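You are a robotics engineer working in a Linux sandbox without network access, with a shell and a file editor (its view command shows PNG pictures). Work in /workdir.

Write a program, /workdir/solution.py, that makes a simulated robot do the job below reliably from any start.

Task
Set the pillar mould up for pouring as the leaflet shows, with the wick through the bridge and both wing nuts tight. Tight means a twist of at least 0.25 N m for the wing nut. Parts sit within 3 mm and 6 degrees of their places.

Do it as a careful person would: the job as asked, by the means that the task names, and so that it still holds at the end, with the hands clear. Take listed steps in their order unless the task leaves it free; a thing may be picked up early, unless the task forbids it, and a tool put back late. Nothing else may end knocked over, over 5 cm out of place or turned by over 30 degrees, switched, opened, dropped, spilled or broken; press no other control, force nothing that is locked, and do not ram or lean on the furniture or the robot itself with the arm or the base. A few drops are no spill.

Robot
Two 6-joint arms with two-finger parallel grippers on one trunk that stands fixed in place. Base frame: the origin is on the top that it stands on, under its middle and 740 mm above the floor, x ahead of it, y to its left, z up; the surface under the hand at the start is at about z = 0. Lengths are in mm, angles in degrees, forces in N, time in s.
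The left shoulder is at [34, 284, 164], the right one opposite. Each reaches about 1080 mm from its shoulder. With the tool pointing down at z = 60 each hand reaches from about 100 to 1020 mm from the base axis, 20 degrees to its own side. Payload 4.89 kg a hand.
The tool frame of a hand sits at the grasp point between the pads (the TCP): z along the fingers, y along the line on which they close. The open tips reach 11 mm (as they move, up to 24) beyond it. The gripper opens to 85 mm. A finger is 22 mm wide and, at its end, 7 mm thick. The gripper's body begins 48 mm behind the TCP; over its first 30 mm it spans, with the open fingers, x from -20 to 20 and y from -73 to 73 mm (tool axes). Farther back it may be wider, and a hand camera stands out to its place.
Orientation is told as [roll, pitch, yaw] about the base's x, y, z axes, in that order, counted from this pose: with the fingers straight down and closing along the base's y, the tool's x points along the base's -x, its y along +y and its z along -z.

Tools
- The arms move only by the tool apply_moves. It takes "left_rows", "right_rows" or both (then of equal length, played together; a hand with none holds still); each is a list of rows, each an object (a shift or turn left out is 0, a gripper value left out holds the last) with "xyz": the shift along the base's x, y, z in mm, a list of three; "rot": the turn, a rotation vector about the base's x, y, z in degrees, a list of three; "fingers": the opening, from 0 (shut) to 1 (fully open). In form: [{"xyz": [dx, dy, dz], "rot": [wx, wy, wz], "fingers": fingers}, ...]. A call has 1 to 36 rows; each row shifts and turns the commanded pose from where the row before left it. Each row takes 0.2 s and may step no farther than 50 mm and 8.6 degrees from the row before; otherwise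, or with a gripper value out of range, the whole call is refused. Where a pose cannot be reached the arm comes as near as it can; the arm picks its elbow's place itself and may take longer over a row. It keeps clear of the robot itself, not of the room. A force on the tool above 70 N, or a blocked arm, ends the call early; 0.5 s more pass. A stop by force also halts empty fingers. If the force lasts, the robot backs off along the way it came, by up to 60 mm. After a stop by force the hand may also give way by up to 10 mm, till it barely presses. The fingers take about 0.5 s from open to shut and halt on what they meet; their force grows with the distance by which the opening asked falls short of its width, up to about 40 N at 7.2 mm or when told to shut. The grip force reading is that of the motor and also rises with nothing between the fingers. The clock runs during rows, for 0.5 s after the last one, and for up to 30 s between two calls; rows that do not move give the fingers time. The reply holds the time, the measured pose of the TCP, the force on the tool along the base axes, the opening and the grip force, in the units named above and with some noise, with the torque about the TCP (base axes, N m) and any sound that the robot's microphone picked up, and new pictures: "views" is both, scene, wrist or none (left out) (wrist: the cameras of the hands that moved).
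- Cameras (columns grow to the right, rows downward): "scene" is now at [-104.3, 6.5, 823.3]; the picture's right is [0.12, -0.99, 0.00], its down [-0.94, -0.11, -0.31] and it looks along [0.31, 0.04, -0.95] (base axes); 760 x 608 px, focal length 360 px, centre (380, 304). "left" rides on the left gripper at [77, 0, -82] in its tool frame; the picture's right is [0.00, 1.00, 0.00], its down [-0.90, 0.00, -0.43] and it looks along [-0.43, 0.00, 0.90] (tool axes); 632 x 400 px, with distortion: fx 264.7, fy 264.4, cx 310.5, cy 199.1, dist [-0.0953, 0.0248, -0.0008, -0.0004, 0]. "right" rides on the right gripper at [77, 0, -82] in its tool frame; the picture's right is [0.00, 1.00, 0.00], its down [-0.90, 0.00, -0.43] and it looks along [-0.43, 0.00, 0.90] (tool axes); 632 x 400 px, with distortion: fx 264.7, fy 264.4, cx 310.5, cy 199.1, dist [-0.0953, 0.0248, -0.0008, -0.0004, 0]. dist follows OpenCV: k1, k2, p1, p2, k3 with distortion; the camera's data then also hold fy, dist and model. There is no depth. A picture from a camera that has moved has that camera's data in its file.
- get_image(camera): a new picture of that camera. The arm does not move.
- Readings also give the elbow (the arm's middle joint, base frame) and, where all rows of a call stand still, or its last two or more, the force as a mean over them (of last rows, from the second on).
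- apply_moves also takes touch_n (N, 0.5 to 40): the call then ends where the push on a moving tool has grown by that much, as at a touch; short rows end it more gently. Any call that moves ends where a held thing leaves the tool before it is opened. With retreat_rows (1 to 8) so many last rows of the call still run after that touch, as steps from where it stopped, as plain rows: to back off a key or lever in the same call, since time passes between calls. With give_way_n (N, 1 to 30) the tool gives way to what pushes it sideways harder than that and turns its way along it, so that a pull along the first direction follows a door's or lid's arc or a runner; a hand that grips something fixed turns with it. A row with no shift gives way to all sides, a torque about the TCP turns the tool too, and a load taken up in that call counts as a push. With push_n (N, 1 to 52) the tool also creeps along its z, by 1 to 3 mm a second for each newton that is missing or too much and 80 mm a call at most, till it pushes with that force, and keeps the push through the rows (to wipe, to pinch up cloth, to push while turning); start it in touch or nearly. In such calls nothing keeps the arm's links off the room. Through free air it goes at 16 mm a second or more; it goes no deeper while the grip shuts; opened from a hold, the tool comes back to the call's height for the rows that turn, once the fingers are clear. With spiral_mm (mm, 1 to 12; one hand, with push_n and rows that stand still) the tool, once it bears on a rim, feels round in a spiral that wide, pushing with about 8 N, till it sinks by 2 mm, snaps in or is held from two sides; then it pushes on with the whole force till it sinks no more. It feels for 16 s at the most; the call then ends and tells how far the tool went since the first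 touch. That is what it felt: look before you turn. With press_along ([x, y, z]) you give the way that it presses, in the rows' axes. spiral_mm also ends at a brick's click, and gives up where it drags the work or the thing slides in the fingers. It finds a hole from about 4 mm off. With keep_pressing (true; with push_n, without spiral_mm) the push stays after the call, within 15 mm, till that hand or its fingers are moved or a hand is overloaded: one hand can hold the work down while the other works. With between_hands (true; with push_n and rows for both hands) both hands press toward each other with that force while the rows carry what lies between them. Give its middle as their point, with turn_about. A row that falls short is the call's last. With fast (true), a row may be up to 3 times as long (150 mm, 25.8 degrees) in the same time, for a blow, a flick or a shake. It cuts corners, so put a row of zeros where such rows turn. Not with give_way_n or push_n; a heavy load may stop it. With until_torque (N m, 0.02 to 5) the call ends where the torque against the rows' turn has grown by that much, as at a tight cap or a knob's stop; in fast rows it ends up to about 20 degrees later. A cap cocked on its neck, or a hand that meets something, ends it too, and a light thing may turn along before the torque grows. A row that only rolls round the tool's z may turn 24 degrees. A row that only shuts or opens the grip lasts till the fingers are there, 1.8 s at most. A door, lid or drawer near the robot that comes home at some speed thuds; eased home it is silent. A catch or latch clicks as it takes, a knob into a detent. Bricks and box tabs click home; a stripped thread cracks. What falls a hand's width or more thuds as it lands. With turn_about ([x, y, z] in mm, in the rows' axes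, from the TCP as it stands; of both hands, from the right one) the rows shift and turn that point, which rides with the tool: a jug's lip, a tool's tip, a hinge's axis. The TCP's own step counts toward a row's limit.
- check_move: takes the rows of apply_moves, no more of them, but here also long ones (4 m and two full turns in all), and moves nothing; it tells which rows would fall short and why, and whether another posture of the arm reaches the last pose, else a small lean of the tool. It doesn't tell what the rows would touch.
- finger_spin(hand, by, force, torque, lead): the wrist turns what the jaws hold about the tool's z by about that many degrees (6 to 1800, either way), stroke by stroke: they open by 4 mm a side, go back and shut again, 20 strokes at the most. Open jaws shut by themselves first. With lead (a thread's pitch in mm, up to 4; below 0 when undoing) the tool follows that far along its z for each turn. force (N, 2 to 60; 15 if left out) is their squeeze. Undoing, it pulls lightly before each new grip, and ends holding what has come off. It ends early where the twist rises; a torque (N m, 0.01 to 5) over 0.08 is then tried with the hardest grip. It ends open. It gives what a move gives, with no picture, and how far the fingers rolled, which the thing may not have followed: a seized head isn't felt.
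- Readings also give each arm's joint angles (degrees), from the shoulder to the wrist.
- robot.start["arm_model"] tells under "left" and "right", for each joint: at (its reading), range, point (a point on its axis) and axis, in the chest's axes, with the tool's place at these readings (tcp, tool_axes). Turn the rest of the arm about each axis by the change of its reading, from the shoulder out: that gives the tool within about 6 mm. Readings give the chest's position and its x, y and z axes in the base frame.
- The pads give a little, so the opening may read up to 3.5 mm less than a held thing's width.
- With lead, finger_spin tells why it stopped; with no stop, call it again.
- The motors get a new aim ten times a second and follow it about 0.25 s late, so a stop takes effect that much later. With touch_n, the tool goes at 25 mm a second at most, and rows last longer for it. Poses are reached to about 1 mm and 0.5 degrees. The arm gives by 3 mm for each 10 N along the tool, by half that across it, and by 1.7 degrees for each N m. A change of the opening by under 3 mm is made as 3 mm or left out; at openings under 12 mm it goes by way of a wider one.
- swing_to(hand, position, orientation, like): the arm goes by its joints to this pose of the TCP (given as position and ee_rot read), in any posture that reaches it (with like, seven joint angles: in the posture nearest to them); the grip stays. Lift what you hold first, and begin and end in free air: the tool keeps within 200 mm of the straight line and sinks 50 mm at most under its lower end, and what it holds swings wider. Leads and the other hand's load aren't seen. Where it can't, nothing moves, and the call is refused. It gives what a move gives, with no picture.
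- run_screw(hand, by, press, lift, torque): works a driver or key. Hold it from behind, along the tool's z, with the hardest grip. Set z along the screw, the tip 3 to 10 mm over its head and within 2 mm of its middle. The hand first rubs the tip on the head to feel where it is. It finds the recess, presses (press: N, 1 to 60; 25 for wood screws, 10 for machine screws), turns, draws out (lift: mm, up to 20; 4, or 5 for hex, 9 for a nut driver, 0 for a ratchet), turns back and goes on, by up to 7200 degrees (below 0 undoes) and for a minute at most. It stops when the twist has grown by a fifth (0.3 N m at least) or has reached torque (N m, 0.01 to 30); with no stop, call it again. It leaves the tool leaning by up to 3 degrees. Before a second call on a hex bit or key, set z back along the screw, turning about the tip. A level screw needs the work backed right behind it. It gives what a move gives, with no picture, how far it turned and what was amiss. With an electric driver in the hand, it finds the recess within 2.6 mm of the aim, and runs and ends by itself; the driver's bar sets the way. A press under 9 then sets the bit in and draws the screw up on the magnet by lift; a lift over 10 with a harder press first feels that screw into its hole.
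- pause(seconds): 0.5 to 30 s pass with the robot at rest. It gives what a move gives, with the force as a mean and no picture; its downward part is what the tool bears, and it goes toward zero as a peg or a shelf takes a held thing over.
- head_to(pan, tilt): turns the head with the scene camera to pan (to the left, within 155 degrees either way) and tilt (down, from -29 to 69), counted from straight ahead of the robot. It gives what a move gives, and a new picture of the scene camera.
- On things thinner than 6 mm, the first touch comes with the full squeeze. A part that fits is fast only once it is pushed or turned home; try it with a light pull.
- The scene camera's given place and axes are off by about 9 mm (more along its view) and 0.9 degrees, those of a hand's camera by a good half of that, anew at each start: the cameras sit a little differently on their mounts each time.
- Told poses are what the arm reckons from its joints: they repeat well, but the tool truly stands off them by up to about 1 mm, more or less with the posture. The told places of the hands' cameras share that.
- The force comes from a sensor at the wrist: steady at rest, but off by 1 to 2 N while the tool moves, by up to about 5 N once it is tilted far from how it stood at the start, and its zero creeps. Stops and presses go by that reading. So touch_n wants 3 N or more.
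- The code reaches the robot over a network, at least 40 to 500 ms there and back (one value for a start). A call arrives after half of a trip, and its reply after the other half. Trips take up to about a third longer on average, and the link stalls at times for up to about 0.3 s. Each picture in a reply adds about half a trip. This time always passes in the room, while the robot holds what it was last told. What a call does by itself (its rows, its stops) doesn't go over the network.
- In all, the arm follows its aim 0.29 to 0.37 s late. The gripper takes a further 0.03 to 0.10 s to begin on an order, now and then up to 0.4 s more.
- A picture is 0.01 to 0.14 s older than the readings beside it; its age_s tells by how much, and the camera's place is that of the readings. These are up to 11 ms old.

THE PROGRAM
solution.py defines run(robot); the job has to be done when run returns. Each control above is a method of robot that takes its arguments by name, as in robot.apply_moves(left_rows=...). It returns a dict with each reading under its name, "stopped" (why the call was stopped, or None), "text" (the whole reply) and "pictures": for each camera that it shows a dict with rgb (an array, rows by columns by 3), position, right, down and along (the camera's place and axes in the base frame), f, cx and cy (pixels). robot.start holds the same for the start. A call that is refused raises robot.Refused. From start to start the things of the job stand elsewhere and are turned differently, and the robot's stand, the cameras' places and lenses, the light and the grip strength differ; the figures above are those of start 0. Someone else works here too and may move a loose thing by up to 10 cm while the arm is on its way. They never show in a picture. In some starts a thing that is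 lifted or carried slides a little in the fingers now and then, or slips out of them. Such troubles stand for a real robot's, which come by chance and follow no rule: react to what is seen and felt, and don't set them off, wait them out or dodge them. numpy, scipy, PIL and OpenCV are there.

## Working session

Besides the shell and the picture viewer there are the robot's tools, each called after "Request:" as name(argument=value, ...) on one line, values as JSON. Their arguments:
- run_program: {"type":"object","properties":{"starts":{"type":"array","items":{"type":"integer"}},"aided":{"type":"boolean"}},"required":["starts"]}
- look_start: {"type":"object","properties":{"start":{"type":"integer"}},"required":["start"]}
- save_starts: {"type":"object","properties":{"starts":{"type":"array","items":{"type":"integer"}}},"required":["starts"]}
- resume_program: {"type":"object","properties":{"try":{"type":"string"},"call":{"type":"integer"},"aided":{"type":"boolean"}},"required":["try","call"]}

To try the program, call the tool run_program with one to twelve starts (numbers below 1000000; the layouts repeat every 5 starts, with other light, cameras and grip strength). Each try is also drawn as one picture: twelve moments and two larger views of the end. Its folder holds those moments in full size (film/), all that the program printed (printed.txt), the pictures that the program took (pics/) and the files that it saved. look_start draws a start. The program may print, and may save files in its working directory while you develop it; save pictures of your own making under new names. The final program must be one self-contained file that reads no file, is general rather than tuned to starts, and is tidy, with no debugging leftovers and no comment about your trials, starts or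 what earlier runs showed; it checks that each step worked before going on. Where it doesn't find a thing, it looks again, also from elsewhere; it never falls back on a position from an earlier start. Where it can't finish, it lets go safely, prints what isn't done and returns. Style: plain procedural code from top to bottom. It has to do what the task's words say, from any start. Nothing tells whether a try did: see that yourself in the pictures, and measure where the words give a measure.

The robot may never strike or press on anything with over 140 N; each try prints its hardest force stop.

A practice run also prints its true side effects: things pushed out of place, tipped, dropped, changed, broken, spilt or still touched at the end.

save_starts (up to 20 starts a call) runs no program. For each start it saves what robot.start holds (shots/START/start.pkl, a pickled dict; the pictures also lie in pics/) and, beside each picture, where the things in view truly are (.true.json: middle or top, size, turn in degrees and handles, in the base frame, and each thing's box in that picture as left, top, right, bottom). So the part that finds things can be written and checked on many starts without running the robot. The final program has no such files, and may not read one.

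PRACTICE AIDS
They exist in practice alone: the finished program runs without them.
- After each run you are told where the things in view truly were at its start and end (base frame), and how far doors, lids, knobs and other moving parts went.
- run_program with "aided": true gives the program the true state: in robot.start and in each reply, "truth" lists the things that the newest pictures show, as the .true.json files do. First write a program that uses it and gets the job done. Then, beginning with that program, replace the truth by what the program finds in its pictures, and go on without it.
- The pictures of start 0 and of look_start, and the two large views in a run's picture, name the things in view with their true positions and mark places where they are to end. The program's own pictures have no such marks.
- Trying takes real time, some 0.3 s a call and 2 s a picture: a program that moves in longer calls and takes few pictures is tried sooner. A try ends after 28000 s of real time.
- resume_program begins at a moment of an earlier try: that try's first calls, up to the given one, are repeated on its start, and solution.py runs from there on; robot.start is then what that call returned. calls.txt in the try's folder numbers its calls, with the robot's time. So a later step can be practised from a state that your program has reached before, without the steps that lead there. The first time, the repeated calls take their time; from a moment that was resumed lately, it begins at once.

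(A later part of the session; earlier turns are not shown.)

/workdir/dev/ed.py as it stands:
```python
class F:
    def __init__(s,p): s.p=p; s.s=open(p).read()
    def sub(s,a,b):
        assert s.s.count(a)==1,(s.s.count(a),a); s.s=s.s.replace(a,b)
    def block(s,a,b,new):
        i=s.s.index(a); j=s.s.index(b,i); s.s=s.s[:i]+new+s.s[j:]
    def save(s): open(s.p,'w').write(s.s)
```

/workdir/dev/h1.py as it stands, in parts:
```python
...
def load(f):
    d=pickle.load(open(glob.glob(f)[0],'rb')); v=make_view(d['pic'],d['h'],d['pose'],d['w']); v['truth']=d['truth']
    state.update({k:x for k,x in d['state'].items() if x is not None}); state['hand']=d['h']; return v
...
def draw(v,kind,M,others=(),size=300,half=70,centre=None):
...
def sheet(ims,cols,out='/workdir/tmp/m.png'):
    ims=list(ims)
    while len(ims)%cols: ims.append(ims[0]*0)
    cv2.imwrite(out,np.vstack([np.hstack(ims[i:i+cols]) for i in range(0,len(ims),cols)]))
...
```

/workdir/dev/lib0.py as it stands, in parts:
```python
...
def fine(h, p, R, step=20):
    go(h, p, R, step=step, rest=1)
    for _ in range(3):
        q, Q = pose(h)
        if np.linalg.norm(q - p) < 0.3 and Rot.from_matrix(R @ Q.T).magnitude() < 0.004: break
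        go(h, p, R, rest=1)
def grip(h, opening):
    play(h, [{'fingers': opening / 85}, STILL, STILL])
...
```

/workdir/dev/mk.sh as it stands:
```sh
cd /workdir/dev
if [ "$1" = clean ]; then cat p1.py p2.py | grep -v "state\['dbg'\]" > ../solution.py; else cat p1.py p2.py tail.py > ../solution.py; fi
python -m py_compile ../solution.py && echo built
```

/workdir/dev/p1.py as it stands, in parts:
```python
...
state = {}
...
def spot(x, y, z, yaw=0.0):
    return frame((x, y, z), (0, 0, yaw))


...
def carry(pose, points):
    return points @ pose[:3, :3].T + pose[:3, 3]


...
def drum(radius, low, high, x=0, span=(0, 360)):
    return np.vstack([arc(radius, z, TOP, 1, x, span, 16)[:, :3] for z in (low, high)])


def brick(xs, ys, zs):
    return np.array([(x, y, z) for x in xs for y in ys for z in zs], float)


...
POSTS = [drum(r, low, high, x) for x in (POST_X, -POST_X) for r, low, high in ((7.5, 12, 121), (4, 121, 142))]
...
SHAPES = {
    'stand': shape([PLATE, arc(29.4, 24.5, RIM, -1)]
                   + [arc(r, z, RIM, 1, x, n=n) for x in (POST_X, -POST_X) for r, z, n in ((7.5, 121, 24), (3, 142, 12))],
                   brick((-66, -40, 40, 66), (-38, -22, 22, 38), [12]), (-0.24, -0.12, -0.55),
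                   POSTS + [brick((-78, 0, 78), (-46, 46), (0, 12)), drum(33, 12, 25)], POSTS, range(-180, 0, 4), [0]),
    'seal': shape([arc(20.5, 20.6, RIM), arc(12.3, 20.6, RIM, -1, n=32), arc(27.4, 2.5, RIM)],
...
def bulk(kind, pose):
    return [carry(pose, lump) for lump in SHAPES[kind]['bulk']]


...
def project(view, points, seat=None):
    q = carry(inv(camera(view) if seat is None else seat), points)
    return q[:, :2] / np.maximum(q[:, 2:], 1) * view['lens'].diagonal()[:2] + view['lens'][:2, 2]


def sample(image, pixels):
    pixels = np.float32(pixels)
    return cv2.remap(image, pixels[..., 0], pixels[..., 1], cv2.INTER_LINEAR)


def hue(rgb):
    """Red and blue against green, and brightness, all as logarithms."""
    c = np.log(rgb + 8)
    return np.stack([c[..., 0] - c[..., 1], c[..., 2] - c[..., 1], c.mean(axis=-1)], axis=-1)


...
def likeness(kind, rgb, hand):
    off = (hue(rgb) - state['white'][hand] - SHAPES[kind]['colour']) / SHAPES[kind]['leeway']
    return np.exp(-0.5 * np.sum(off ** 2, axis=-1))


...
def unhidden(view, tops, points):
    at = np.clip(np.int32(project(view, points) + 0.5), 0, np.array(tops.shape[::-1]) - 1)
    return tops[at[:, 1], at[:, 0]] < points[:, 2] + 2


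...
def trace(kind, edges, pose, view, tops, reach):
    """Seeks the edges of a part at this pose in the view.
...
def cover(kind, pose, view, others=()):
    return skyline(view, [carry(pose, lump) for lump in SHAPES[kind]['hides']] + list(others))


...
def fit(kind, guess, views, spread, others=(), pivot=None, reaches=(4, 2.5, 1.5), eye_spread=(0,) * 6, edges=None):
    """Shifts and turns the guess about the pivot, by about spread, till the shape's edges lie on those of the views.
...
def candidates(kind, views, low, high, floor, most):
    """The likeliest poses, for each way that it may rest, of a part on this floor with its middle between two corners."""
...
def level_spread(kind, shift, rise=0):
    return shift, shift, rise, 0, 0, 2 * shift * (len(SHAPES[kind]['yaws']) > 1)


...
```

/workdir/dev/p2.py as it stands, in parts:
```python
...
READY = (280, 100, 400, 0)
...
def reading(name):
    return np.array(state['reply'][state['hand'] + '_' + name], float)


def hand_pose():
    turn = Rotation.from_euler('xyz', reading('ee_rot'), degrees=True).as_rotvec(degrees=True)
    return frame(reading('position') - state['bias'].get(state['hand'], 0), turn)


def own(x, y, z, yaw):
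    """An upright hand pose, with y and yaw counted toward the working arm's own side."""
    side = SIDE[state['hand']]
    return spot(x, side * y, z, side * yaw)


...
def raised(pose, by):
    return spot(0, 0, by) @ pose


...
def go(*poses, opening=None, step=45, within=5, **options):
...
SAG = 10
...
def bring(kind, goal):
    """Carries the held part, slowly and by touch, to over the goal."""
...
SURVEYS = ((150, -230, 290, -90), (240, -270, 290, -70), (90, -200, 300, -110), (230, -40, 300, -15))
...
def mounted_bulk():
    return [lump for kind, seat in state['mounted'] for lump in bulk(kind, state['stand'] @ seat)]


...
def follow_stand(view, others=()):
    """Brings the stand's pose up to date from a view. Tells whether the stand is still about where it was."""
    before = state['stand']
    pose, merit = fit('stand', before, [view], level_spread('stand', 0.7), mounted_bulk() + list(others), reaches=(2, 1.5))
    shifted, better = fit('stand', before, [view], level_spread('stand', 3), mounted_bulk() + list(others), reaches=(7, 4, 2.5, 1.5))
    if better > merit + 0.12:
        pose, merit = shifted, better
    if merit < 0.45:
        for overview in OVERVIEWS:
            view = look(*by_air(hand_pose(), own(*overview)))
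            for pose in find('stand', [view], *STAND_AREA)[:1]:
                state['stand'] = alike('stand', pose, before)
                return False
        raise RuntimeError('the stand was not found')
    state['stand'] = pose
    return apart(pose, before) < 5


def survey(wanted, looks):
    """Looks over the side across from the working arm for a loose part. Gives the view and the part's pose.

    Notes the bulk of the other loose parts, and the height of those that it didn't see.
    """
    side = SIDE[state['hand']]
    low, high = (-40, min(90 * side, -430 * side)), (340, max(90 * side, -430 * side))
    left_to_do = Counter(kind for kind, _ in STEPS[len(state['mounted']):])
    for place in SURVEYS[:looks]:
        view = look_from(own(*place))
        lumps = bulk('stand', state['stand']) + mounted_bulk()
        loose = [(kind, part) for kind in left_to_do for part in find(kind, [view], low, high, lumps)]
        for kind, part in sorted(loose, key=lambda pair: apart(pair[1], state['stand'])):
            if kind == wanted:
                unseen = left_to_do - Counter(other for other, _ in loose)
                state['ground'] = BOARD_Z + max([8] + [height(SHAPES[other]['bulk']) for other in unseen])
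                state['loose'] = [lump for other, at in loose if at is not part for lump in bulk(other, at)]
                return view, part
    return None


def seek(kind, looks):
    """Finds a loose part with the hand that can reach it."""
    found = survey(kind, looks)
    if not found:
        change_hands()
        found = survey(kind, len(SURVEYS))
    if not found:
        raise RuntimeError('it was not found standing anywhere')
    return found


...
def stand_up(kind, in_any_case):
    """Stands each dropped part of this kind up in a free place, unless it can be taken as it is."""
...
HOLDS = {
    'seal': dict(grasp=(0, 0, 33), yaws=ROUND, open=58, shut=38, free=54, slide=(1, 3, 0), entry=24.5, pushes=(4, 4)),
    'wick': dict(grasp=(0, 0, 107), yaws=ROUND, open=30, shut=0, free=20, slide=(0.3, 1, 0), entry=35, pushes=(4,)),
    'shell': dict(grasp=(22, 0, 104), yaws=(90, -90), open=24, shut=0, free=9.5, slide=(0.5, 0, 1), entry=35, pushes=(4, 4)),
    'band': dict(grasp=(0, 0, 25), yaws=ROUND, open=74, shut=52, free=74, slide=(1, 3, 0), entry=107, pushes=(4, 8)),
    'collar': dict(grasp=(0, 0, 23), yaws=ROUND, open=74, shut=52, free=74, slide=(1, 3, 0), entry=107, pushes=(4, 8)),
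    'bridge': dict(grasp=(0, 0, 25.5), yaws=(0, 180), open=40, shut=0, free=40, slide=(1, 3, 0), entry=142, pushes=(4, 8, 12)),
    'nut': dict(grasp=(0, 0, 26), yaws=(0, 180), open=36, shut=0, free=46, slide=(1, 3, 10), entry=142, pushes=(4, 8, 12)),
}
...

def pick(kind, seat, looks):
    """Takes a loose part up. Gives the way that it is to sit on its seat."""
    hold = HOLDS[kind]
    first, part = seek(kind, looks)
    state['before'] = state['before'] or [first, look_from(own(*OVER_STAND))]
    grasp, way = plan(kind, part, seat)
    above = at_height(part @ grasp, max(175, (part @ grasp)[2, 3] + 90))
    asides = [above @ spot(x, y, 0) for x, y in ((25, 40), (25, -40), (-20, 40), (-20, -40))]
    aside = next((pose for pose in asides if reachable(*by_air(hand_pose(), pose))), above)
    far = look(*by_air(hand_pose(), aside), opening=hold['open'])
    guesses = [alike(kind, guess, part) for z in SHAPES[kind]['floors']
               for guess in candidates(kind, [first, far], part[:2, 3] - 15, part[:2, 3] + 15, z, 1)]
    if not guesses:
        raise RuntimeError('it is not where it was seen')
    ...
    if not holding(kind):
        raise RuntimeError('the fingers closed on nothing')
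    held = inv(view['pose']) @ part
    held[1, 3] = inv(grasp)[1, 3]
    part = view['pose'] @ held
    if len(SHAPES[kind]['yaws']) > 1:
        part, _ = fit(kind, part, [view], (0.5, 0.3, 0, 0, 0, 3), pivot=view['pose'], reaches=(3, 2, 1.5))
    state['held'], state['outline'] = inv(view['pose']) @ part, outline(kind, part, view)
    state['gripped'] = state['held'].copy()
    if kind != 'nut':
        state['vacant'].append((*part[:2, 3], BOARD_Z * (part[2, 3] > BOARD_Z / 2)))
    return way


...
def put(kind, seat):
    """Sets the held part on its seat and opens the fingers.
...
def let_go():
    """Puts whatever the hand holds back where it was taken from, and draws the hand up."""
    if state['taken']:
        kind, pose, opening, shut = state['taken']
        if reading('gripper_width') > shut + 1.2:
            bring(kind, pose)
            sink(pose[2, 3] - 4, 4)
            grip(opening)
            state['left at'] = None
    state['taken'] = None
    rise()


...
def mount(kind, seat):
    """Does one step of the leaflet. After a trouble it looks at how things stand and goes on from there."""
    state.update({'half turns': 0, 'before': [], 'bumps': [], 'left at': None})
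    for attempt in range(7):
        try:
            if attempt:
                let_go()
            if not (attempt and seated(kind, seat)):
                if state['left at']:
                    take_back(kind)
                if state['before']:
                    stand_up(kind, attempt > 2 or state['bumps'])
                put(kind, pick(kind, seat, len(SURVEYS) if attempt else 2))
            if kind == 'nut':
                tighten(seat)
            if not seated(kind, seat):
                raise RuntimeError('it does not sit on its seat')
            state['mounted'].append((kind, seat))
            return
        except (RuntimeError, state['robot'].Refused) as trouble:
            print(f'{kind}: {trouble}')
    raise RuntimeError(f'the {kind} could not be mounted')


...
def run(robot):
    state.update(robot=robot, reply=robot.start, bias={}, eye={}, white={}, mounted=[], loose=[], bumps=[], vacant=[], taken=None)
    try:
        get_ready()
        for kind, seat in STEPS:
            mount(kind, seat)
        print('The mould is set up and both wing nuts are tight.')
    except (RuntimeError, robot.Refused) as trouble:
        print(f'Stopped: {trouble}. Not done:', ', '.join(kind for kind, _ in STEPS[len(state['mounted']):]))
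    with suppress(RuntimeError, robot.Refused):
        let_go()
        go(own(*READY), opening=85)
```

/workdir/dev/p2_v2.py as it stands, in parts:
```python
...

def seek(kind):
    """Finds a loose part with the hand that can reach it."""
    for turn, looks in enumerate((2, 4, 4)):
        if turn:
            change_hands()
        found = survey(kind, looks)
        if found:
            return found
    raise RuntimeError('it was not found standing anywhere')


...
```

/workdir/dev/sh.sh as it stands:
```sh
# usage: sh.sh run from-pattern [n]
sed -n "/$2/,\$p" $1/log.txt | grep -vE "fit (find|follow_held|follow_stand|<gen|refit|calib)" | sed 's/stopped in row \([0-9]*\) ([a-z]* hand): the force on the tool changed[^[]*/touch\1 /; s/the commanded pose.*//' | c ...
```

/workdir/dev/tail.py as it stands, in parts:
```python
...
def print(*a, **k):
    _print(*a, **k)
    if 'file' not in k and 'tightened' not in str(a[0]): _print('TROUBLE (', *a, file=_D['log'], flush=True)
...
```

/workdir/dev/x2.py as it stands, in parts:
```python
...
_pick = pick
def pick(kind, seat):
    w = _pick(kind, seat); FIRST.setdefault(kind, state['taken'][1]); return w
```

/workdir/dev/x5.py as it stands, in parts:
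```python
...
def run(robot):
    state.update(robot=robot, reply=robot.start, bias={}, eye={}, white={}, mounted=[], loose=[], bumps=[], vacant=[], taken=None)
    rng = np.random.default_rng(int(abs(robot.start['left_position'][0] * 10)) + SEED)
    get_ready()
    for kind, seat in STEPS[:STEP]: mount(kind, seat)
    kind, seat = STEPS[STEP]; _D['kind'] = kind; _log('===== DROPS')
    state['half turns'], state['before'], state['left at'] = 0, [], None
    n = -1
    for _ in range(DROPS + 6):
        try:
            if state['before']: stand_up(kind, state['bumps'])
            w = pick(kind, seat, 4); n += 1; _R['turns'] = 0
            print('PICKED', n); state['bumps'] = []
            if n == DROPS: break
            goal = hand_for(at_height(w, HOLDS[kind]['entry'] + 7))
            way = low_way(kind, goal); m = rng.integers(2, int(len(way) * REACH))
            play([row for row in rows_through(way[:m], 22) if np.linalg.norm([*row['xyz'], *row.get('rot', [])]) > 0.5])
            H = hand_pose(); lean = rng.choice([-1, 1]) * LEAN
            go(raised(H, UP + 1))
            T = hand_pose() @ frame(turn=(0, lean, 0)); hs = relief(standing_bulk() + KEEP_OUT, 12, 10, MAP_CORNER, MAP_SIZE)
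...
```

```bash
cd /workdir/runs; sed -n '/088_bridge/,/092_bridge/p' 044_start106/log.txt | grep -v follow_held | cut -c1-170; sh ../dev/sh.sh 044_start106 "117_nut" 40;  python - <<'E'
import pickle,cv2,glob,numpy as np
ims=[]
for n in ('088','089'):
    d=pickle.load(open(glob.glob(f'044_start106/{n}_*.pkl')[0],'rb')); ims.append(np.asarray(d['pic']['rgb'])[...,::-1])
cv2.imwrite('/tmp/a.png',np.hstack(ims))
E
```

```text
LOOK 088_bridge_put t 672.1 [202.6   6.4 185.4] yaw -57 w 18.0
   HELD bridge [ -0.9   0.4 -25.8] [-0.1 -0.1  0. ] true [ -1.4  -0.9 -25.4] yaw -0 tilt 0
   fit follow_stand stand q 0.45 [202.9   7.1   0. ] moved [ 0. -0.  0.] [0.  0.  0.1] err [1.9 0.1 0. ] yaw 0 tilt 0
   fit follow_stand stand q 0.46 [202.9   7.1   0. ] moved [0. 0. 0.] [0.  0.  0.2] err [1.9 0.1 0. ] yaw 0 tilt 0
LOOK 089_bridge_follow_stand t 676.8 [229.5  -0.  289.2] yaw -0 w 18.0
   fit find stand q 0.50 [202.8   7.2   0. ] moved [-0.6 -0.5  0. ] [ 0.   0.  -1.1] err [1.8 0.2 0. ] yaw -0 tilt 0
LOOK 090_bridge_follow_stand t 680.2 [250.1 -50.1 330.2] yaw 20 w 18.0
LOOK 091_bridge_follow_stand t 684.4 [200.3  50.1 290. ] yaw -25 w 18.0
TROUBLE ( bridge: the stand was not found
   WAY bridge ground 20 [160, 160, 158, 156, 139, 99, 99, 88, 71, 54, 28, 28, 28, 28, 28, 28, 28, 28, 28, 28, 28]
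   bring 43 ok [ 197.5 -222.3   54.2] yaw -84 F [-0.1  0.6 -0.1] Tz -0.04 w 18.0 
   sink 13 stopped in row 11 (left hand): the force on the tool changed by as muc [ 197.6 -222.5   45.4] yaw -84 F [-0.6  0.6  1.1] Tz -0.05 w 18.0 
   grip 3 ok [ 197.6 -222.6   45.4] yaw -84 F [-0.2  0.6  0.6] Tz -0.05 w 40.0 
LOOK 092_bridge_seated t 725.2 [203.4   6.1 199.5] yaw -84 w 40.0
LOOK 117_nut_find_dropped t 895.4 [163.3 -76.8 190.2] yaw 50 w 85.1
LOOK 118_nut_find_dropped t 898.0 [ 153.9 -187.1  200. ] yaw -0 w 85.1
LOOK 119_nut_find_dropped t 900.4 [ 174.1 -166.3  240.2] yaw -45 w 85.1
LOOK 120_nut_look_from t 904.1 [ 150.1 -230.5  290.6] yaw -90 w 85.1
   PLAN nut yaw 44 lean [0. 0. 0.] gap 45
LOOK 121_nut_pick t 911.3 [132.5 -68.1 174.9] yaw 44 w 36.0
LOOK 122_nut_pick t 913.8 [ 141.5 -117.7   73.7] yaw 30 w 36.0
   come_down 6 ok [ 141.9 -115.8   38.1] yaw 44 F [-0.3  0.5  0.8] Tz -0.03 w 36.0 
   sink 12 touch7 [ 142.1 -115.8   34.7] yaw 44 F [-0.5  0.4  1.4] Tz -0.02 w 36.0 
TROUBLE ( nut: the fingers met something on their way down
LOOK 123_nut_seated t 927.4 [233.7 -39.4 200.2] yaw 44 w 36.0
LOOK 124_nut_seated t 935.8 [233.8 -39.9 200.3] yaw -107 w 36.0
LOOK 125_nut_seated t 943.2 [234.  -39.9 199.8] yaw -7 w 36.0
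LOOK 126_nut_look_from t 949.6 [ 148.6 -229.9  290. ] yaw -90 w 85.1
   CHANGES [(214, [144.0, -117.0])] [([141.0, -116.0, 10.0], 0), ([43.0, -278.0, 22.0], 0)]
LOOK 127_nut_look_from t 952.9 [150.5  19.8 289.9] yaw -90 w 85.1
   CHANGES [(121, [142.0, -111.0])] [([141.0, -116.0, 10.0], 0), ([43.0, -278.0, 22.0], 0)]
LOOK 128_nut_look_from t 957.8 [ 163.7 -116.6  201. ] yaw 0 w 85.1
LOOK 129_nut_find_dropped t 960.4 [164.3 -77.2 189. ] yaw 50 w 85.1
LOOK 130_nut_find_dropped t 963.0 [ 153.6 -186.5  200.5] yaw -0 w 85.1
LOOK 131_nut_find_dropped t 965.3 [ 173.9 -166.5  240.4] yaw -45 w 85.1
TROUBLE ( nut: it lies tilted by 0 degrees; setting it right
   TURN ([144.0, -117.0, 29.0], -46, 5) ([106.0, -185.0, 41.0], -46, 5)
   come_down 26 ok [ 143.4 -116.7   36.8] yaw -46 F [-0.5 -0.5  0.6] Tz -0.02 w 54.4 
   sink 12 touch7 [ 143.5 -116.9   32.7] yaw -46 F [-0.4  0.   1.4] Tz -0.05 w 54.4 
   grip 3 ok [ 143.4 -116.7   35.9] yaw -46 F [-0.4  0.1  0. ] Tz -0.04 w 37.3 
   sink 34 touch16 [ 106.2 -185.3   48.2] yaw -46 F [-0.6 -0.5  1.2] Tz -0.06 w 37.3 
   grip 3 ok [ 106.2 -185.3   48.2] yaw -46 F [-0.7 -0.7  0.9] Tz -0.07 w 54.0 
LOOK 132_nut_look_from t 1005.5 [ 149.7 -230.   289.8] yaw -90 w 84.8
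   CHANGES [(246, [107.0, -184.0])] [([104.0, -184.0, 22.0], 0), ([43.0, -278.0, 22.0], 0)]
LOOK 133_nut_look_from t 1008.7 [150.1  20.1 290.2] yaw -90 w 84.8
   CHANGES [(106, [105.0, -186.0])] [([104.0, -184.0, 22.0], 0), ([43.0, -278.0, 22.0], 0)]
LOOK 134_nut_look_from t 1013.7 [ 127.4 -183.5  200.8] yaw 0 w 84.8
LOOK 135_nut_find_dropped t 1016.3 [ 126.7 -143.6  190.7] yaw 50 w 84.8
LOOK 136_nut_find_dropped t 1018.8 [ 117.4 -254.2  199.6] yaw -0 w 84.8
LOOK 137_nut_find_dropped t 1021.2 [ 137.3 -233.4  239.8] yaw -45 w 84.8
LOOK 138_nut_look_from t 1025.5 [ 149.8 -229.5  290.5] yaw -90 w 84.8
   PLAN nut yaw -136 lean [0. 0. 0.] gap 48
LOOK 139_nut_pick t 1030.7 [ 114.  -232.2  174.3] yaw -136 w 36.0
LOOK 140_nut_pick t 1033.2 [ 106.8 -184.3   73.4] yaw -130 w 36.0
```

View /tmp/a.png

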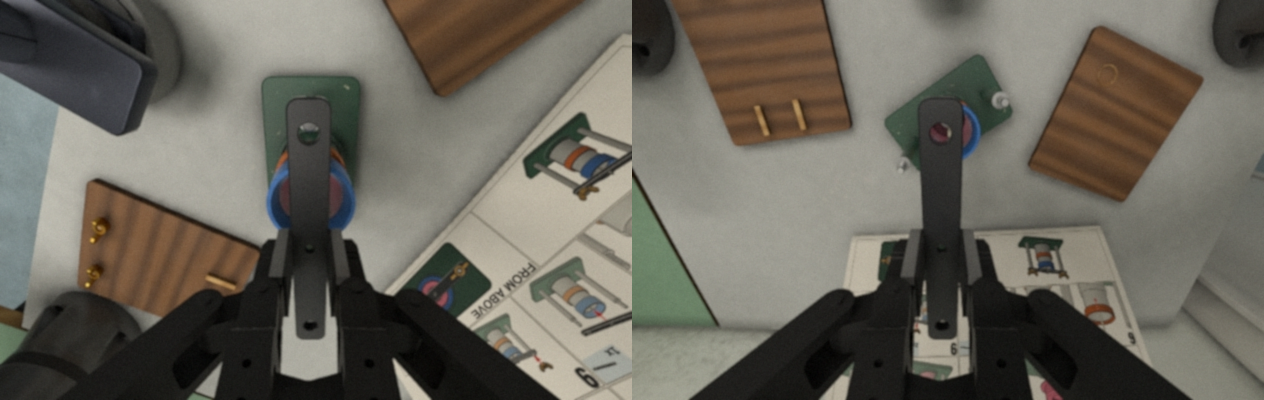

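```bash
cd /workdir/dev; cat > /tmp/t.py <<'E'
exec(open('h1.py').read())
import re
for s in range(100,110):
    out=[]
    for f in sorted(glob.glob(f'../runs/044_start{s}/*_put.pkl')):
        k=os.path.basename(f).split('_')[1]
        if k not in('bridge','nut','collar'): continue
        v=load(f); others=mounted_bulk()+bulk(k,v['pose']@state['held'])
        M,q=fit('stand',state['stand'],[v],level_spread('stand',0.7),others,reaches=(2,1.5))
        tops=cover('stand',M,v,others); P=carry(M,SHAPES['stand']['paint']); ok=unhidden(v,tops,P)
        rgb=sample(v['rgb'],project(v,P)[None])[0]; c=likeness('stand',rgb,v['hand'])[ok]
        h=(hue(rgb)-state['white'][v['hand']])[ok].mean(0)
        out.append('%s %.2f c%.2f n%d [%.2f %.2f %.2f]'%(k[:2],q,np.sqrt(c.mean()),ok.sum(),*h))
    print(s,' | '.join(out[0:6:2]))
E
python /tmp/t.py
```

```text
100 co 0.88 c0.90 n8 [-0.24 -0.11 -0.82] | br 0.83 c0.90 n6 [-0.24 -0.11 -0.83] | nu 0.86 c0.88 n9 [-0.30 -0.13 -0.73]
101 co 0.89 c0.92 n8 [-0.21 -0.09 -0.83] | br 0.72 c0.92 n6 [-0.22 -0.09 -0.77] | nu 0.88 c0.88 n10 [-0.29 -0.13 -0.87]
102 co 0.84 c0.87 n8 [-0.23 -0.10 -0.87] | br 0.81 c0.85 n6 [-0.23 -0.10 -0.88] | nu 0.88 c0.88 n9 [-0.29 -0.12 -0.77]
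103 co 0.83 c0.86 n8 [-0.23 -0.10 -0.94] | br 0.82 c0.87 n6 [-0.23 -0.10 -0.87] | nu 0.86 c0.86 n9 [-0.30 -0.13 -0.86]
104 co 0.80 c0.91 n8 [-0.25 -0.11 -0.85] | br 0.85 c0.89 n7 [-0.25 -0.12 -0.91] | nu 0.82 c0.86 n9 [-0.30 -0.13 -0.84]
105 co 0.81 c0.90 n8 [-0.24 -0.11 -0.80] | br 0.74 c0.90 n7 [-0.24 -0.11 -0.85] | nu 0.80 c0.86 n10 [-0.31 -0.13 -0.66]
106 co 0.76 c0.92 n8 [-0.19 -0.09 -0.68] | br 0.45 c0.91 n7 [-0.20 -0.09 -0.70] | br 0.50 c0.90 n7 [-0.20 -0.10 -0.80]
107 co 0.86 c0.89 n8 [-0.23 -0.10 -0.87] | br 0.89 c0.89 n7 [-0.23 -0.10 -0.82] | nu 0.86 c0.86 n9 [-0.29 -0.12 -0.84]
108 co 0.86 c0.90 n8 [-0.24 -0.11 -0.86] | br 0.90 c0.90 n6 [-0.24 -0.11 -0.84] | nu 0.85 c0.87 n9 [-0.30 -0.13 -0.82]
109 co 0.80 c0.86 n8 [-0.23 -0.11 -0.97] | br 0.84 c0.88 n6 [-0.23 -0.12 -0.86] | nu 0.86 c0.86 n9 [-0.29 -0.14 -0.88]
```

```bash
cd /workdir/dev; cat > /tmp/t.py <<'E'
exec(open('h1.py').read())
ims=[]
for f in ('../runs/044_start106/088_*','../runs/044_start106/102_*','../runs/044_start101/07?_bridge_put*'):
    v=load(f); k='bridge'; others=mounted_bulk()+bulk(k,v['pose']@state['held'])
    M,q=fit('stand',state['stand'],[v],level_spread('stand',0.7),others,reaches=(2,1.5))
    tops=cover('stand',M,v,others)
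    rows,found,normals,n=trace('stand',SHAPES['stand']['edges'],M,v,tops,2.5)
    r=np.sum((project(v,carry(M,rows[:,:3]))-found)*normals,axis=1)
    print(q,n,len(rows)); 
    for key in sorted({(round(a[2]),round(a[6]),round(a[7])) if a[2]<20 else (round(a[2]),0,0) for a in rows}):
        m=np.array([((round(a[2]),round(a[6]),round(a[7])) if a[2]<20 else (round(a[2]),0,0))==key for a in rows]); print(' ',key,m.sum(),r[m].mean().round(2),r[m].std().round(2))
    ims.append(draw(v,'stand',M,others,480,80,carry(M,np.array([0,0,12.]))+ (carry(v['pose'],np.array([-30,0,0]))-v['pose'][:3,3])))
sheet(ims,3,'/tmp/a.png')
E
python /tmp/t.py; grep -E "calibrate stand|follow_stand stand" ../runs/044_start106/log.txt | awk '{print $2,$5}' | uniq | tr '\n' ' ' | sed 's/follow_stand//g'
```

```text
0.44623823143380725 45 39
  (12, 0, -1) 22 0.11 0.14
  (12, 0, 1) 17 -1.41 0.49
0.5493867492784146 46 43
  (12, 0, -1) 22 0.19 0.19
  (12, 0, 1) 20 -1.15 0.47
  (24, 0, 0) 1 -1.62 0.0
0.7317546251954835 47 45
  (12, 0, -1) 24 0.14 0.09
  (12, 0, 1) 20 -0.76 0.67
  (24, 0, 0) 1 -1.47 0.0
calibrate 0.86 calibrate 0.82 calibrate 0.93 calibrate 0.87  0.73  0.74  0.70  0.86  0.83  0.78  0.83  0.79  0.77  0.81  0.90  0.91  0.82  0.83  0.77  0.75  0.65  0.72  0.71  0.69  0.83  0.84  0.80  0.76  0.78  0.68  0.66  0.45  0.46  0.58  0.52  0.92  0.84  0.86  0.55  0.50  0.49  0.60  0.59  0.72  0.75  0.94  0.81  0.71  0.92  0.81  0.89  0.83  0.78  0.71  0.74  0.92  0.91  0.92  0.82 
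```

View /tmp/a.png

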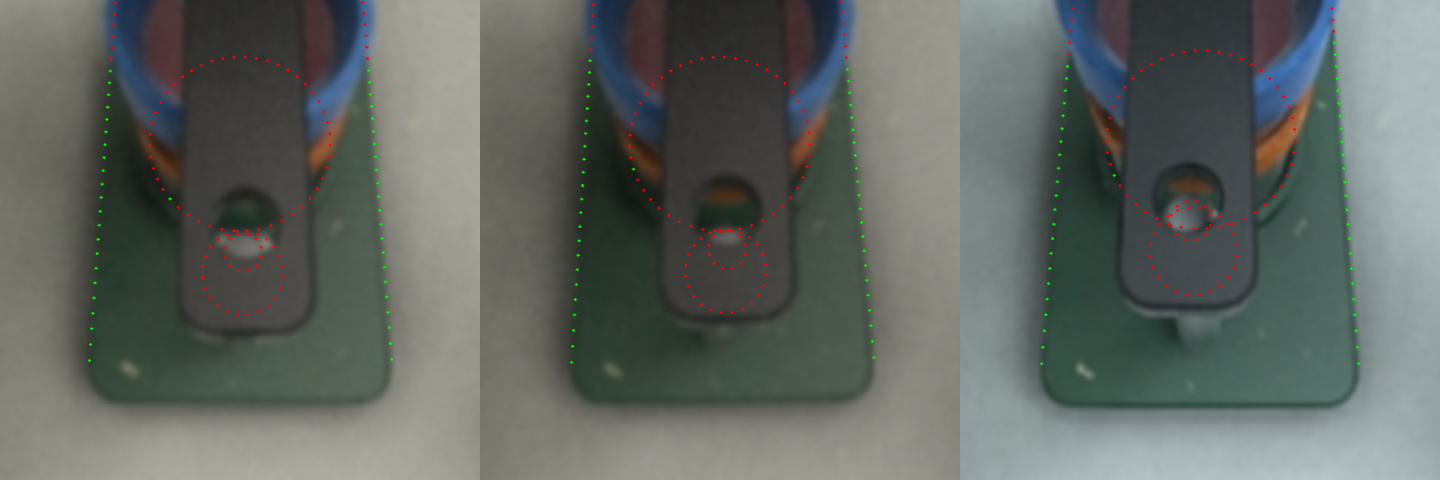

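```bash
cd /workdir/runs; awk '/===== nut/{n++} n==2' 044_start109/log.txt | sed 's/stopped in row \([0-9]*\) ([a-z]* hand): the force on the tool changed[^[]*/touch\1 /; s/the commanded pose.*//' | grep -vE "follow_" | cut -c1-170 | head -40; sh ../dev/sh.sh 044_start109 "===== bridge" 62 | grep -E "TROUBLE|CHANGES|bring|PLAN|ANY"
```

```text
===== nut
LOOK 118_nut_look_from t 977.8 [ 150.7 -229.6  289.9] yaw -90 w 84.9
LOOK 119_nut_look_from t 981.6 [ 240.3 -270.3  290.5] yaw -70 w 84.9
LOOK 120_nut_look_from t 1002.4 [149.9 229.7 290.3] yaw 90 w 85.1
LOOK 121_nut_look_from t 1006.0 [240.8 269.8 290.7] yaw 70 w 85.1
LOOK 122_nut_look_from t 1010.0 [ 89.3 199.5 299.7] yaw 110 w 85.1
LOOK 123_nut_look_from t 1015.3 [229.4  40.6 300.3] yaw 15 w 85.1
TROUBLE ( nut: it was not found standing anywhere
LOOK 124_nut_seated t 1022.3 [142.3  74.5 200.5] yaw 15 w 85.1
LOOK 125_nut_seated t 1024.7 [143.3  74.6 199.3] yaw 7 w 85.1
LOOK 126_nut_seated t 1031.5 [141.5  73.9 200.7] yaw 107 w 85.1
LOOK 127_nut_look_from t 1035.8 [149.8 230.2 289.8] yaw 90 w 85.1
LOOK 128_nut_look_from t 1039.2 [240.  269.6 290.2] yaw 70 w 85.1
LOOK 129_nut_look_from t 1043.0 [ 90.3 200.  300.6] yaw 110 w 85.1
LOOK 130_nut_look_from t 1048.3 [229.7  41.4 300.3] yaw 15 w 85.1
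LOOK 131_nut_look_from t 1067.9 [ 150.3 -229.9  289.7] yaw -90 w 84.9
LOOK 132_nut_look_from t 1071.4 [ 240.2 -270.1  290.1] yaw -70 w 84.9
LOOK 133_nut_look_from t 1075.2 [  90.2 -200.1  299.6] yaw -110 w 84.9
   fit find nut q 0.57 [ 102.4 -112.6   12. ] moved [-0.8 -0.4  0. ] [ 0.   0.  -2.9] err [-0.6  0.4  0. ] yaw 0 tilt 0
   fit find nut q 0.60 [ 102. -112.    0.] moved [-1.2 -0.9  0. ] [ 0.   0.  -3.6] err [ -1.   1. -12.] yaw -1 tilt 0
LOOK 134_nut_look_from t 1079.3 [150.1  19.6 290. ] yaw -90 w 84.9
   PLAN nut yaw 66 lean [0. 0. 0.] gap 12
LOOK 135_nut_pick t 1086.3 [ 75.8 -71.5 176. ] yaw 66 w 36.3
LOOK 136_nut_pick t 1088.8 [ 102.6 -113.6   72.9] yaw 70 w 36.3
   fit <genexpr> nut q 0.62 [ 102.8 -112.8   12. ] moved [-1.   0.4  0. ] [ 0.   0.  -3.3] err [-0.2  0.2  0. ] yaw -0 tilt 0
   fit <genexpr> nut q 0.26 [ 102.4 -112.5    0. ] moved [ 0.8 -0.9  0. ] [ 0.   0.  -4.2] err [ -0.6   0.5 -12. ] yaw -1 tilt 0
   fit refit nut q 0.56 [ 102.8 -112.9   12. ] moved [0.1 0.1 0. ] [ 0.   0.  -0.1] err [-0.2  0.1  0. ] yaw -0 tilt 0
   come_down 6 ok [ 102.3 -113.1   49.7] yaw 66 F [ 0.4  0.2 -0.2] Tz 0.01 w 36.3 
   sink 12 ok [ 102.6 -113.1   37.6] yaw 66 F [ 0.5  0.2 -0.3] Tz 0.02 w 36.3 
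LOOK 137_nut_pick t 1096.5 [ 102.5 -113.1   37.6] yaw 66 w 36.3
   fit refit nut q 0.51 [ 102.4 -112.9   12. ] moved [ 0.2 -0.4  0. ] [ 0.  0. -0.] err [-0.6  0.1  0. ] yaw -0 tilt 0
   grip 3 ok [ 102.7 -113.1   38.6] yaw 67 F [ 0.  -0.2 -0.3] Tz -0.01 w 16.1 
LOOK 138_nut_pick t 1103.8 [ 102.7 -113.1   38.5] yaw 67 w 16.1
   fit pick nut q 0.44 [ 102.7 -112.7   12. ] moved [-0.4 -0.3 -0. ] [-0.   0.  -0.1] err [-0.3  0.3  0. ] yaw -0 tilt 1
   WAY nut ground 20 [68, 29, 29, 29, 29, 29, 29, 29, 29, 29, 29, 29, 29, 29, 29, 29, 29, 29, 29, 29, 29, 29, 29, 33, 41, 50, 63, 76, 145, 160, 161]
   bring 47 ok [143.2  72.8 186.4] yaw 63 F [ 0.4 -0.9 -0.8] Tz -0.01 w 16.1 
LOOK 139_nut_put t 1137.1 [143.4  72.9 186.5] yaw 63 w 16.1
   HELD nut [  0.4   0.3 -26.4] [ 0.2 -0.7 -0. ] true [  0.3  -0.5 -26.5] yaw -0 tilt 1
LOOK 140_nut_put t 1140.2 [142.5  75.2 175.9] yaw 63 w 16.1
   HELD nut [  0.2   0.2 -26.5] [ 0.2 -0.8 -0. ] true [  0.3  -0.3 -26.9] yaw -0 tilt 1
   PLAN bridge yaw -74 lean [0. 0. 0.] gap 37
   bring 28 stopped in row 6 (left hand): the held thing left the tool; the comman [ 206.  -159.1   53.5] yaw -94 F [ 0.2  0.  -0.3] Tz 0.01 w 0.0 
TROUBLE ( bridge: the arm was stopped on its way: stopped in row 6 (left hand): the held thing left the tool; 
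   CHANGES [(1587, [207.0, -134.0]), (189, [186.0, -225.0])] [([196.0, -171.0, 24.0], 0)]
   CHANGES [(661, [204.0, -137.0])] [([196.0, -171.0, 24.0], 0)]
   PLAN bridge yaw -99 lean [0. 0. 0.] gap 35
   bring 29 ok [142.   19.8 185.7] yaw -90 F [ 0.3  0.  -0.9] Tz 0.01 w 17.9 
   PLAN nut yaw -73 lean [0. 0. 0.] gap 42
```

```bash
cd /workdir/dev; cat > /tmp/t.py <<'E'
exec(open('h1.py').read())
ims=[]
for n in ('118','119','133','134'):
    v=load(f'../runs/044_start109/{n}_*'); M=spot(103,-113,12,66)
    others=bulk('stand',state['stand'])+mounted_bulk()
    c=candidates('nut',[v],(-40,-430),(340,90),12,4)
    print(n,[p[:2,3] for p in c], fit('nut',M,[v],level_spread('nut',4),others)[1], project(v,M[None,:3,3]))
    P=carry(M,SHAPES['nut']['paint']); print((hue(sample(v['rgb'],project(v,P)[None])[0])-state['white'][v['hand']]).mean(0).round(2).tolist())
    ims.append(draw(v,'nut',M,others,300,25))
sheet(ims,4,'/tmp/a.png')
E
python /tmp/t.py
```

```text
118 [array([ 104., -115.]), array([ 176. , -149.5]), array([ 192.5, -203.5]), array([ 209. , -182.5])] 0.424302674617359 [[266.5  33.3]]
[0.15000000596046448, -0.5299999713897705, -0.1599999964237213]
119 [array([ 179., -151.]), array([ 194. , -203.5]), array([ 176., -208.])] 0.0 [[237.3 -53.7]]
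[-0.019999999552965164, 0.10999999940395355, -3.0799999237060547]
133 [array([ 102.5, -113.5]), array([ 176. , -149.5]), array([ 191., -202.]), array([ 209. , -197.5])] 0.5581295807310098 [[296.5  63.7]]
[0.20000000298023224, -0.5799999833106995, -0.3499999940395355]
134 [array([ 104., -112.]), array([ 137. , -104.5]), array([153.5, -97. ]), array([ 119. , -101.5])] 0.4405641825569522 [[279.4 219.4]]
[0.20999999344348907, -0.5899999737739563, -0.2800000011920929]
```

View /tmp/a.png

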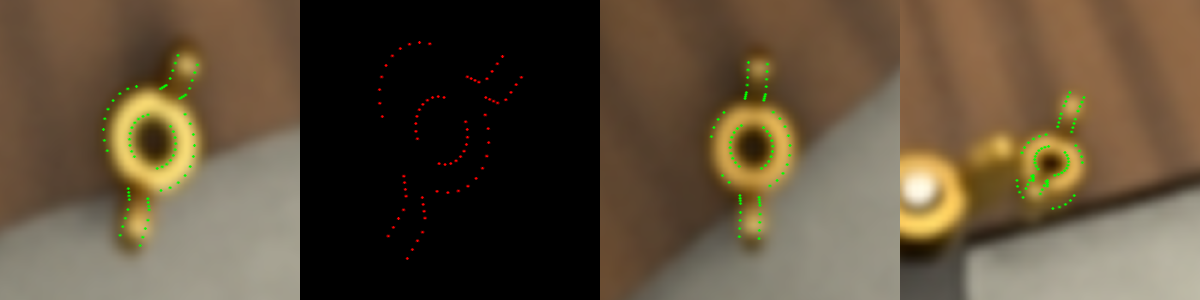

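```bash
cd /workdir/dev; cat > /tmp/e.py <<'E'
from ed import F
f=F('p1.py')
f.sub("""                   POSTS + [brick((-78, 0, 78), (-46, 46), (0, 12)), drum(33, 12, 25)], POSTS, range(-180, 0, 4), [0]),""",
"""                   POSTS + [brick((-78, 0, 78), (-46, 46), (0, 12)), drum(33, 12, 25)], POSTS, range(-180, 0, 4), [0],
                   enough=0.33),""")
f.save()
f=F('p2.py')
f.sub("    if merit < 0.45:\n","    if merit < SHAPES['stand']['enough']:\n")
f.sub("def survey(wanted, looks):","def survey(wanted):")
f.sub("    for place in SURVEYS[:looks]:","    for place in SURVEYS:")
f.sub("def seek(kind, looks):","def seek(kind):")
f.sub("    found = survey(kind, looks)\n","    found = survey(kind)\n")
f.sub("survey(kind, len(SURVEYS))","survey(kind)")
f.sub("def pick(kind, seat, looks):","def pick(kind, seat):")
f.sub("""    hold = HOLDS[kind]
    first, part = seek(kind, looks)
""","""    hold = HOLDS[kind]
    state['misses'] += 1
    first, part = seek(kind)
""")
f.sub("""    state['gripped'] = state['held'].copy()
""","""    state.update(gripped=state['held'].copy(), misses=0, bumps=[])
""")
f.sub("open=36, shut=0, free=46","open=36, shut=8, free=46")
f.sub("""                    stand_up(kind, attempt > 2 or state['bumps'])
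                put(kind, pick(kind, seat, len(SURVEYS) if attempt else 2))""","""                    stand_up(kind, state['misses'] > 1 or state['bumps'])
                put(kind, pick(kind, seat))""")
f.sub("'before': [], 'bumps': [], 'left at': None})\n    for attempt in range(7):","'before': [], 'bumps': [], 'misses': 0, 'left at': None})\n    for attempt in range(10):")
f.sub("""        if reading('gripper_width') > shut + 1.2:
            bring(kind, pose)
""","""        if reading('gripper_width') > shut + 1.2:
            state['held'] = raised(state['held'], -SAG)
            go(raised(hand_pose(), SAG), step=5, within=60)
            bring(kind, pose)
""")
f.sub("""    with suppress(RuntimeError, robot.Refused):
        let_go()
        go(own(*READY), opening=85)""","""    for _ in range(3):
        with suppress(RuntimeError, robot.Refused):
            let_go()
            go(own(*READY), opening=85)
            return""")
f.save()
E
PYTHONPATH=. python /tmp/e.py; sed -i "s/pick(kind, seat, 4)/pick(kind, seat)/; s/state\['half turns'\], state\['before'\], state\['left at'\] = 0, \[\], None/state.update({'half turns': 0, 'before': [], 'left at': None, 'misses': 0})/" x5.py; sh mk.sh; sh sh.sh ../runs/044_start104 "===== seal" 60 | grep -vE "LOOK"
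```

```text
built
===== seal
   PLAN seal yaw 135 lean [0. 0. 0.] gap 20
   come_down 6 ok [149.9 293.   57. ] yaw 135 F [ 0.2 -0.2  0.6] Tz 0.03 w 58.0 
   sink 12 ok [149.6 292.6  45.1] yaw 135 F [0.2 0.3 0.7] Tz 0.03 w 58.0 
   grip 3 ok [149.8 291.8  45.2] yaw 135 F [-0.4  0.5  0.5] Tz 0.01 w 41.5 
   WAY seal ground 34.0 [42, 42, 42, 42, 42, 42, 42, 42, 42, 42, 42, 42, 42, 42, 42, 42, 42, 42, 42, 42, 42, 42, 47, 47, 47, 47, 79, 111, 111, 111]
   bring 54 ok [144.3 166.4 144.4] yaw 63 F [-0.1  0.7  0.2] Tz 0.04 w 41.5 
   HELD seal [ -0.1   0.2 -33. ] [-0.4  0.1 -0. ] true [ -0.1  -1.  -33.4] yaw 122 tilt 0
   go 31 stopped in row 21 (right hand): the held thing left the tool; the comm [144.4  68.4 144.4] yaw 53 F [-0.3  0.5  0.1] Tz 0.02 w 38.0 
TROUBLE ( seal: the arm was stopped on its way: stopped in row 21 (right hand): the held thing left the tool; 
   sink 43 ok [143.4  19.6  48.8] yaw 48 F [0.1 0.6 0.4] Tz 0.01 w 54.0 
   grip 3 ok [143.4  19.6  48.8] yaw 48 F [0.1 0.5 0.4] Tz 0.01 w 38.0 
   CHANGES [(1653, [153.0, 107.0])] [([154.0, 108.0, 21.0], 25)]
   CHANGES [(372, [162.0, 107.0]), (27, [130.0, 101.0])] [([154.0, 108.0, 21.0], 25)]
   ANY seal at [152.8 106.9] q 0.73 [153.  108.8  21.4] tilt 24 xz -0.40 [([154.0, 108.0, 21.0], 25)]
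TROUBLE ( seal: it lies tilted by 24 degrees; setting it right
   TURN ([153.0, 113.0, 30.0], -94, -25) ([235.0, 49.0, 20.0], -154, -1)
   come_down 26 ok [154.1 112.6  35.2] yaw -94 F [0.8 0.4 1.4] Tz 0.00 w 72.0 
   sink 12 ok [154.1 112.9  22.8] yaw -94 F [ 0.7 -0.2  1.5] Tz 0.00 w 72.0 
   grip 3 ok [154.9 113.2  29.9] yaw -94 F [3.3 1.1 4.1] Tz 0.02 w 49.2 
   sink 34 touch21 [235.1  49.8  21.2] yaw -154 F [0.1 0.8 0.5] Tz 0.01 w 49.2 
   grip 3 ok [235.1  49.8  21.2] yaw -154 F [0.  0.7 0.2] Tz 0.01 w 72.0 
   CHANGES [] [([235.0, 50.0, 11.0], 0)]
   CHANGES [(870, [231.0, 44.0])] [([235.0, 50.0, 11.0], 0)]
   PLAN seal yaw 45 lean [0. 0. 0.] gap 16
   come_down 6 ok [235.4  49.9  45. ] yaw 45 F [0.4 0.1 0.6] Tz 0.02 w 58.0 
   sink 12 ok [235.2  49.8  33. ] yaw 45 F [-0.1  1.1  1. ] Tz 0.01 w 58.0 
   grip 3 ok [235.7  50.9  33.7] yaw 45 F [0.6 0.2 1.4] Tz 0.01 w 41.5 
   WAY seal ground 34.0 [43, 43, 43, 43, 43, 46, 46, 46, 47, 68, 69]
   bring 27 ok [142.7  19.3 101.2] yaw 48 F [0.7 0.2 0.3] Tz 0.00 w 41.5 
```

```bash
cd /workdir/dev; sed -n '/===== seal/,/TROUBLE/p' ../runs/044_start104/log.txt | grep -v follow_held | cut -c1-160 | tail -32; sed -n 22,45p ../runs/044_start104/calls.txt | tr '\n' ';'; grep -h "WAY seal" ../runs/044_start109/log.txt ../runs/040_start24/log.txt
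```

```text
LOOK 012_seal_look_from t 79.2 [149.3 230.3 290. ] yaw 90 w 85.2
   fit find seal q 0.88 [149.7 292.3  12. ] moved [0.7 1.3 0. ] [0. 0. 0.] err [-1.3  0.3  0. ] yaw -77 tilt 0
   fit find seal q 0.71 [149.3 296.2   0. ] moved [ 0.3 -0.8  0. ] [0. 0. 0.] err [ -1.7   4.2 -12. ] yaw -77 tilt 0
   fit find wick q 0.83 [131.3 211.   12. ] moved [0.3 1.  0. ] [0. 0. 0.] err [-0.7  1.   0. ] yaw -77 tilt 0
   fit find wick q 0.81 [130.5 212.8   0. ] moved [-0.5  1.3  0. ] [0. 0. 0.] err [ -1.5   2.8 -12. ] yaw -77 tilt 0
   fit find shell q 0.83 [211.6 194.7  12. ] moved [-0.6  1.1  0. ] [0.  0.  9.5] err [-1.1  0.6  0. ] yaw 13 tilt 0
   fit find shell q 0.82 [231.1 280.2  12. ] moved [ 1.1 -0.1  0. ] [ 0.   0.  -3.8] err [-1.6  0.2  0. ] yaw -1 tilt 0
   fit find shell q 0.38 [228.9 166.1  12. ] moved [-1.8  1.9  0. ] [0.  0.  4.4] err [ 16.2 -28.    0. ] yaw -33 tilt 0
   fit find shell q 0.79 [215.3 196.1   0. ] moved [ 0.4 -0.4  0. ] [0.  0.  9.9] err [  2.6   2.  -12. ] yaw 13 tilt 0
   fit find shell q 0.77 [235.1 284.5   0. ] moved [ 0.7 -0.4  0. ] [ 0.   0.  -5.8] err [  2.4   4.4 -12. ] yaw -3 tilt 0
   fit find shell q 0.39 [233.  165.4   0. ] moved [-1.5  1.2  0. ] [0.  0.  4.3] err [ 20.3 -28.7 -12. ] yaw -33 tilt 0
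LOOK 013_seal_look_from t 90.1 [150.3 -19.  290. ] yaw 90 w 85.2
   PLAN seal yaw 135 lean [0. 0. 0.] gap 20
LOOK 014_seal_pick t 95.4 [103.4 281.4 175.7] yaw 135 w 58.0
LOOK 015_seal_pick t 98.2 [149.8 292.5  80. ] yaw 135 w 58.0
   fit <genexpr> seal q 0.81 [149.9 292.3  12. ] moved [0.2 0.  0. ] [0. 0. 0.] err [-1.1  0.3  0. ] yaw -77 tilt 0
   fit <genexpr> seal q 0.42 [148.5 295.6   0. ] moved [0.3 0.3 0. ] [0. 0. 0.] err [ -2.5   3.6 -12. ] yaw -77 tilt 0
   fit refit seal q 0.85 [150.  292.3  12. ] moved [ 0.1 -0.   0. ] [0. 0. 0.] err [-1.   0.3  0. ] yaw -77 tilt 0
   come_down 6 ok [149.9 293.   57. ] yaw 135 F [ 0.2 -0.2  0.6] Tz 0.03 w 58.0 
   sink 12 ok [149.6 292.6  45.1] yaw 135 F [0.2 0.3 0.7] Tz 0.03 w 58.0 
LOOK 016_seal_pick t 107.3 [149.6 292.6  45.2] yaw 135 w 58.0
   fit refit seal q 0.70 [150.5 292.5  12. ] moved [0.5 0.2 0. ] [0. 0. 0.] err [-0.5  0.5  0. ] yaw -77 tilt 0
   grip 3 ok [149.8 291.8  45.2] yaw 135 F [-0.4  0.5  0.5] Tz 0.01 w 41.5 
LOOK 017_seal_pick t 116.8 [149.9 291.8  45.2] yaw 135 w 41.5
   WAY seal ground 34.0 [42, 42, 42, 42, 42, 42, 42, 42, 42, 42, 42, 42, 42, 42, 42, 42, 42, 42, 42, 42, 42, 42, 47, 47, 47, 47, 79, 111, 111, 111]
   bring 54 ok [144.3 166.4 144.4] yaw 63 F [-0.1  0.7  0.2] Tz 0.04 w 41.5 
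LOOK 018_seal_put t 138.2 [144.3 166.4 144.4] yaw 63 w 41.5
   HELD seal [ -0.1   0.2 -33. ] [-0.4  0.1 -0. ] true [ -0.1  -1.  -33.4] yaw 122 tilt 0
   fit follow_stand stand q 0.94 [142.7  19.4   0. ] moved [0.  0.3 0. ] [0.  0.  0.1] err [-0.3  0.4  0. ] yaw -0 tilt 0
   fit follow_stand stand q 0.94 [142.7  19.4   0. ] moved [0.  0.3 0. ] [0.  0.  0.1] err [-0.3  0.4  0. ] yaw -0 tilt 0
   go 31 stopped in row 21 (right hand): the held thing left the tool; the comm [144.4  68.4 144.4] yaw 53 F [-0.3  0.5  0.1] Tz 0.02 w 38.0 
TROUBLE ( seal: the arm was stopped on its way: stopped in row 21 (right hand): the held thing left the tool; the commanded pose is now the measured one
22 58.7 s apply_moves;23 60.0 s check_move;24 62.1 s apply_moves;25 62.6 s check_move;26 65.4 s apply_moves;27 66.0 s check_move;28 68.8 s apply_moves;29 69.4 s check_move;30 72.0 s apply_moves;31 72.5 s check_move;32 75.2 s apply_moves;33 79.2 s apply_moves;34 90.1 s apply_moves;35 90.8 s check_move;36 91.1 s check_move;37 95.4 s apply_moves;38 98.2 s apply_moves;39 100.0 s apply_moves;40 102.3 s apply_moves;41 105.7 s apply_moves;42 107.3 s apply_moves;43 109.0 s apply_moves;44 110.5 s apply_moves;45 111.9 s apply_moves;   WAY seal ground 34.0 [42, 42, 42, 42, 42, 42, 42, 42, 42, 42, 42, 42, 42, 42, 42, 42, 42, 42, 42, 42, 42, 42, 47, 47, 47, 61, 111, 111, 111]
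   WAY seal ground 34.0 [42, 42, 42, 42, 42, 42, 42, 42, 42, 42, 42, 42, 42, 42, 42, 42, 42, 42, 42, 42, 47, 47, 57, 106, 111, 111]
```

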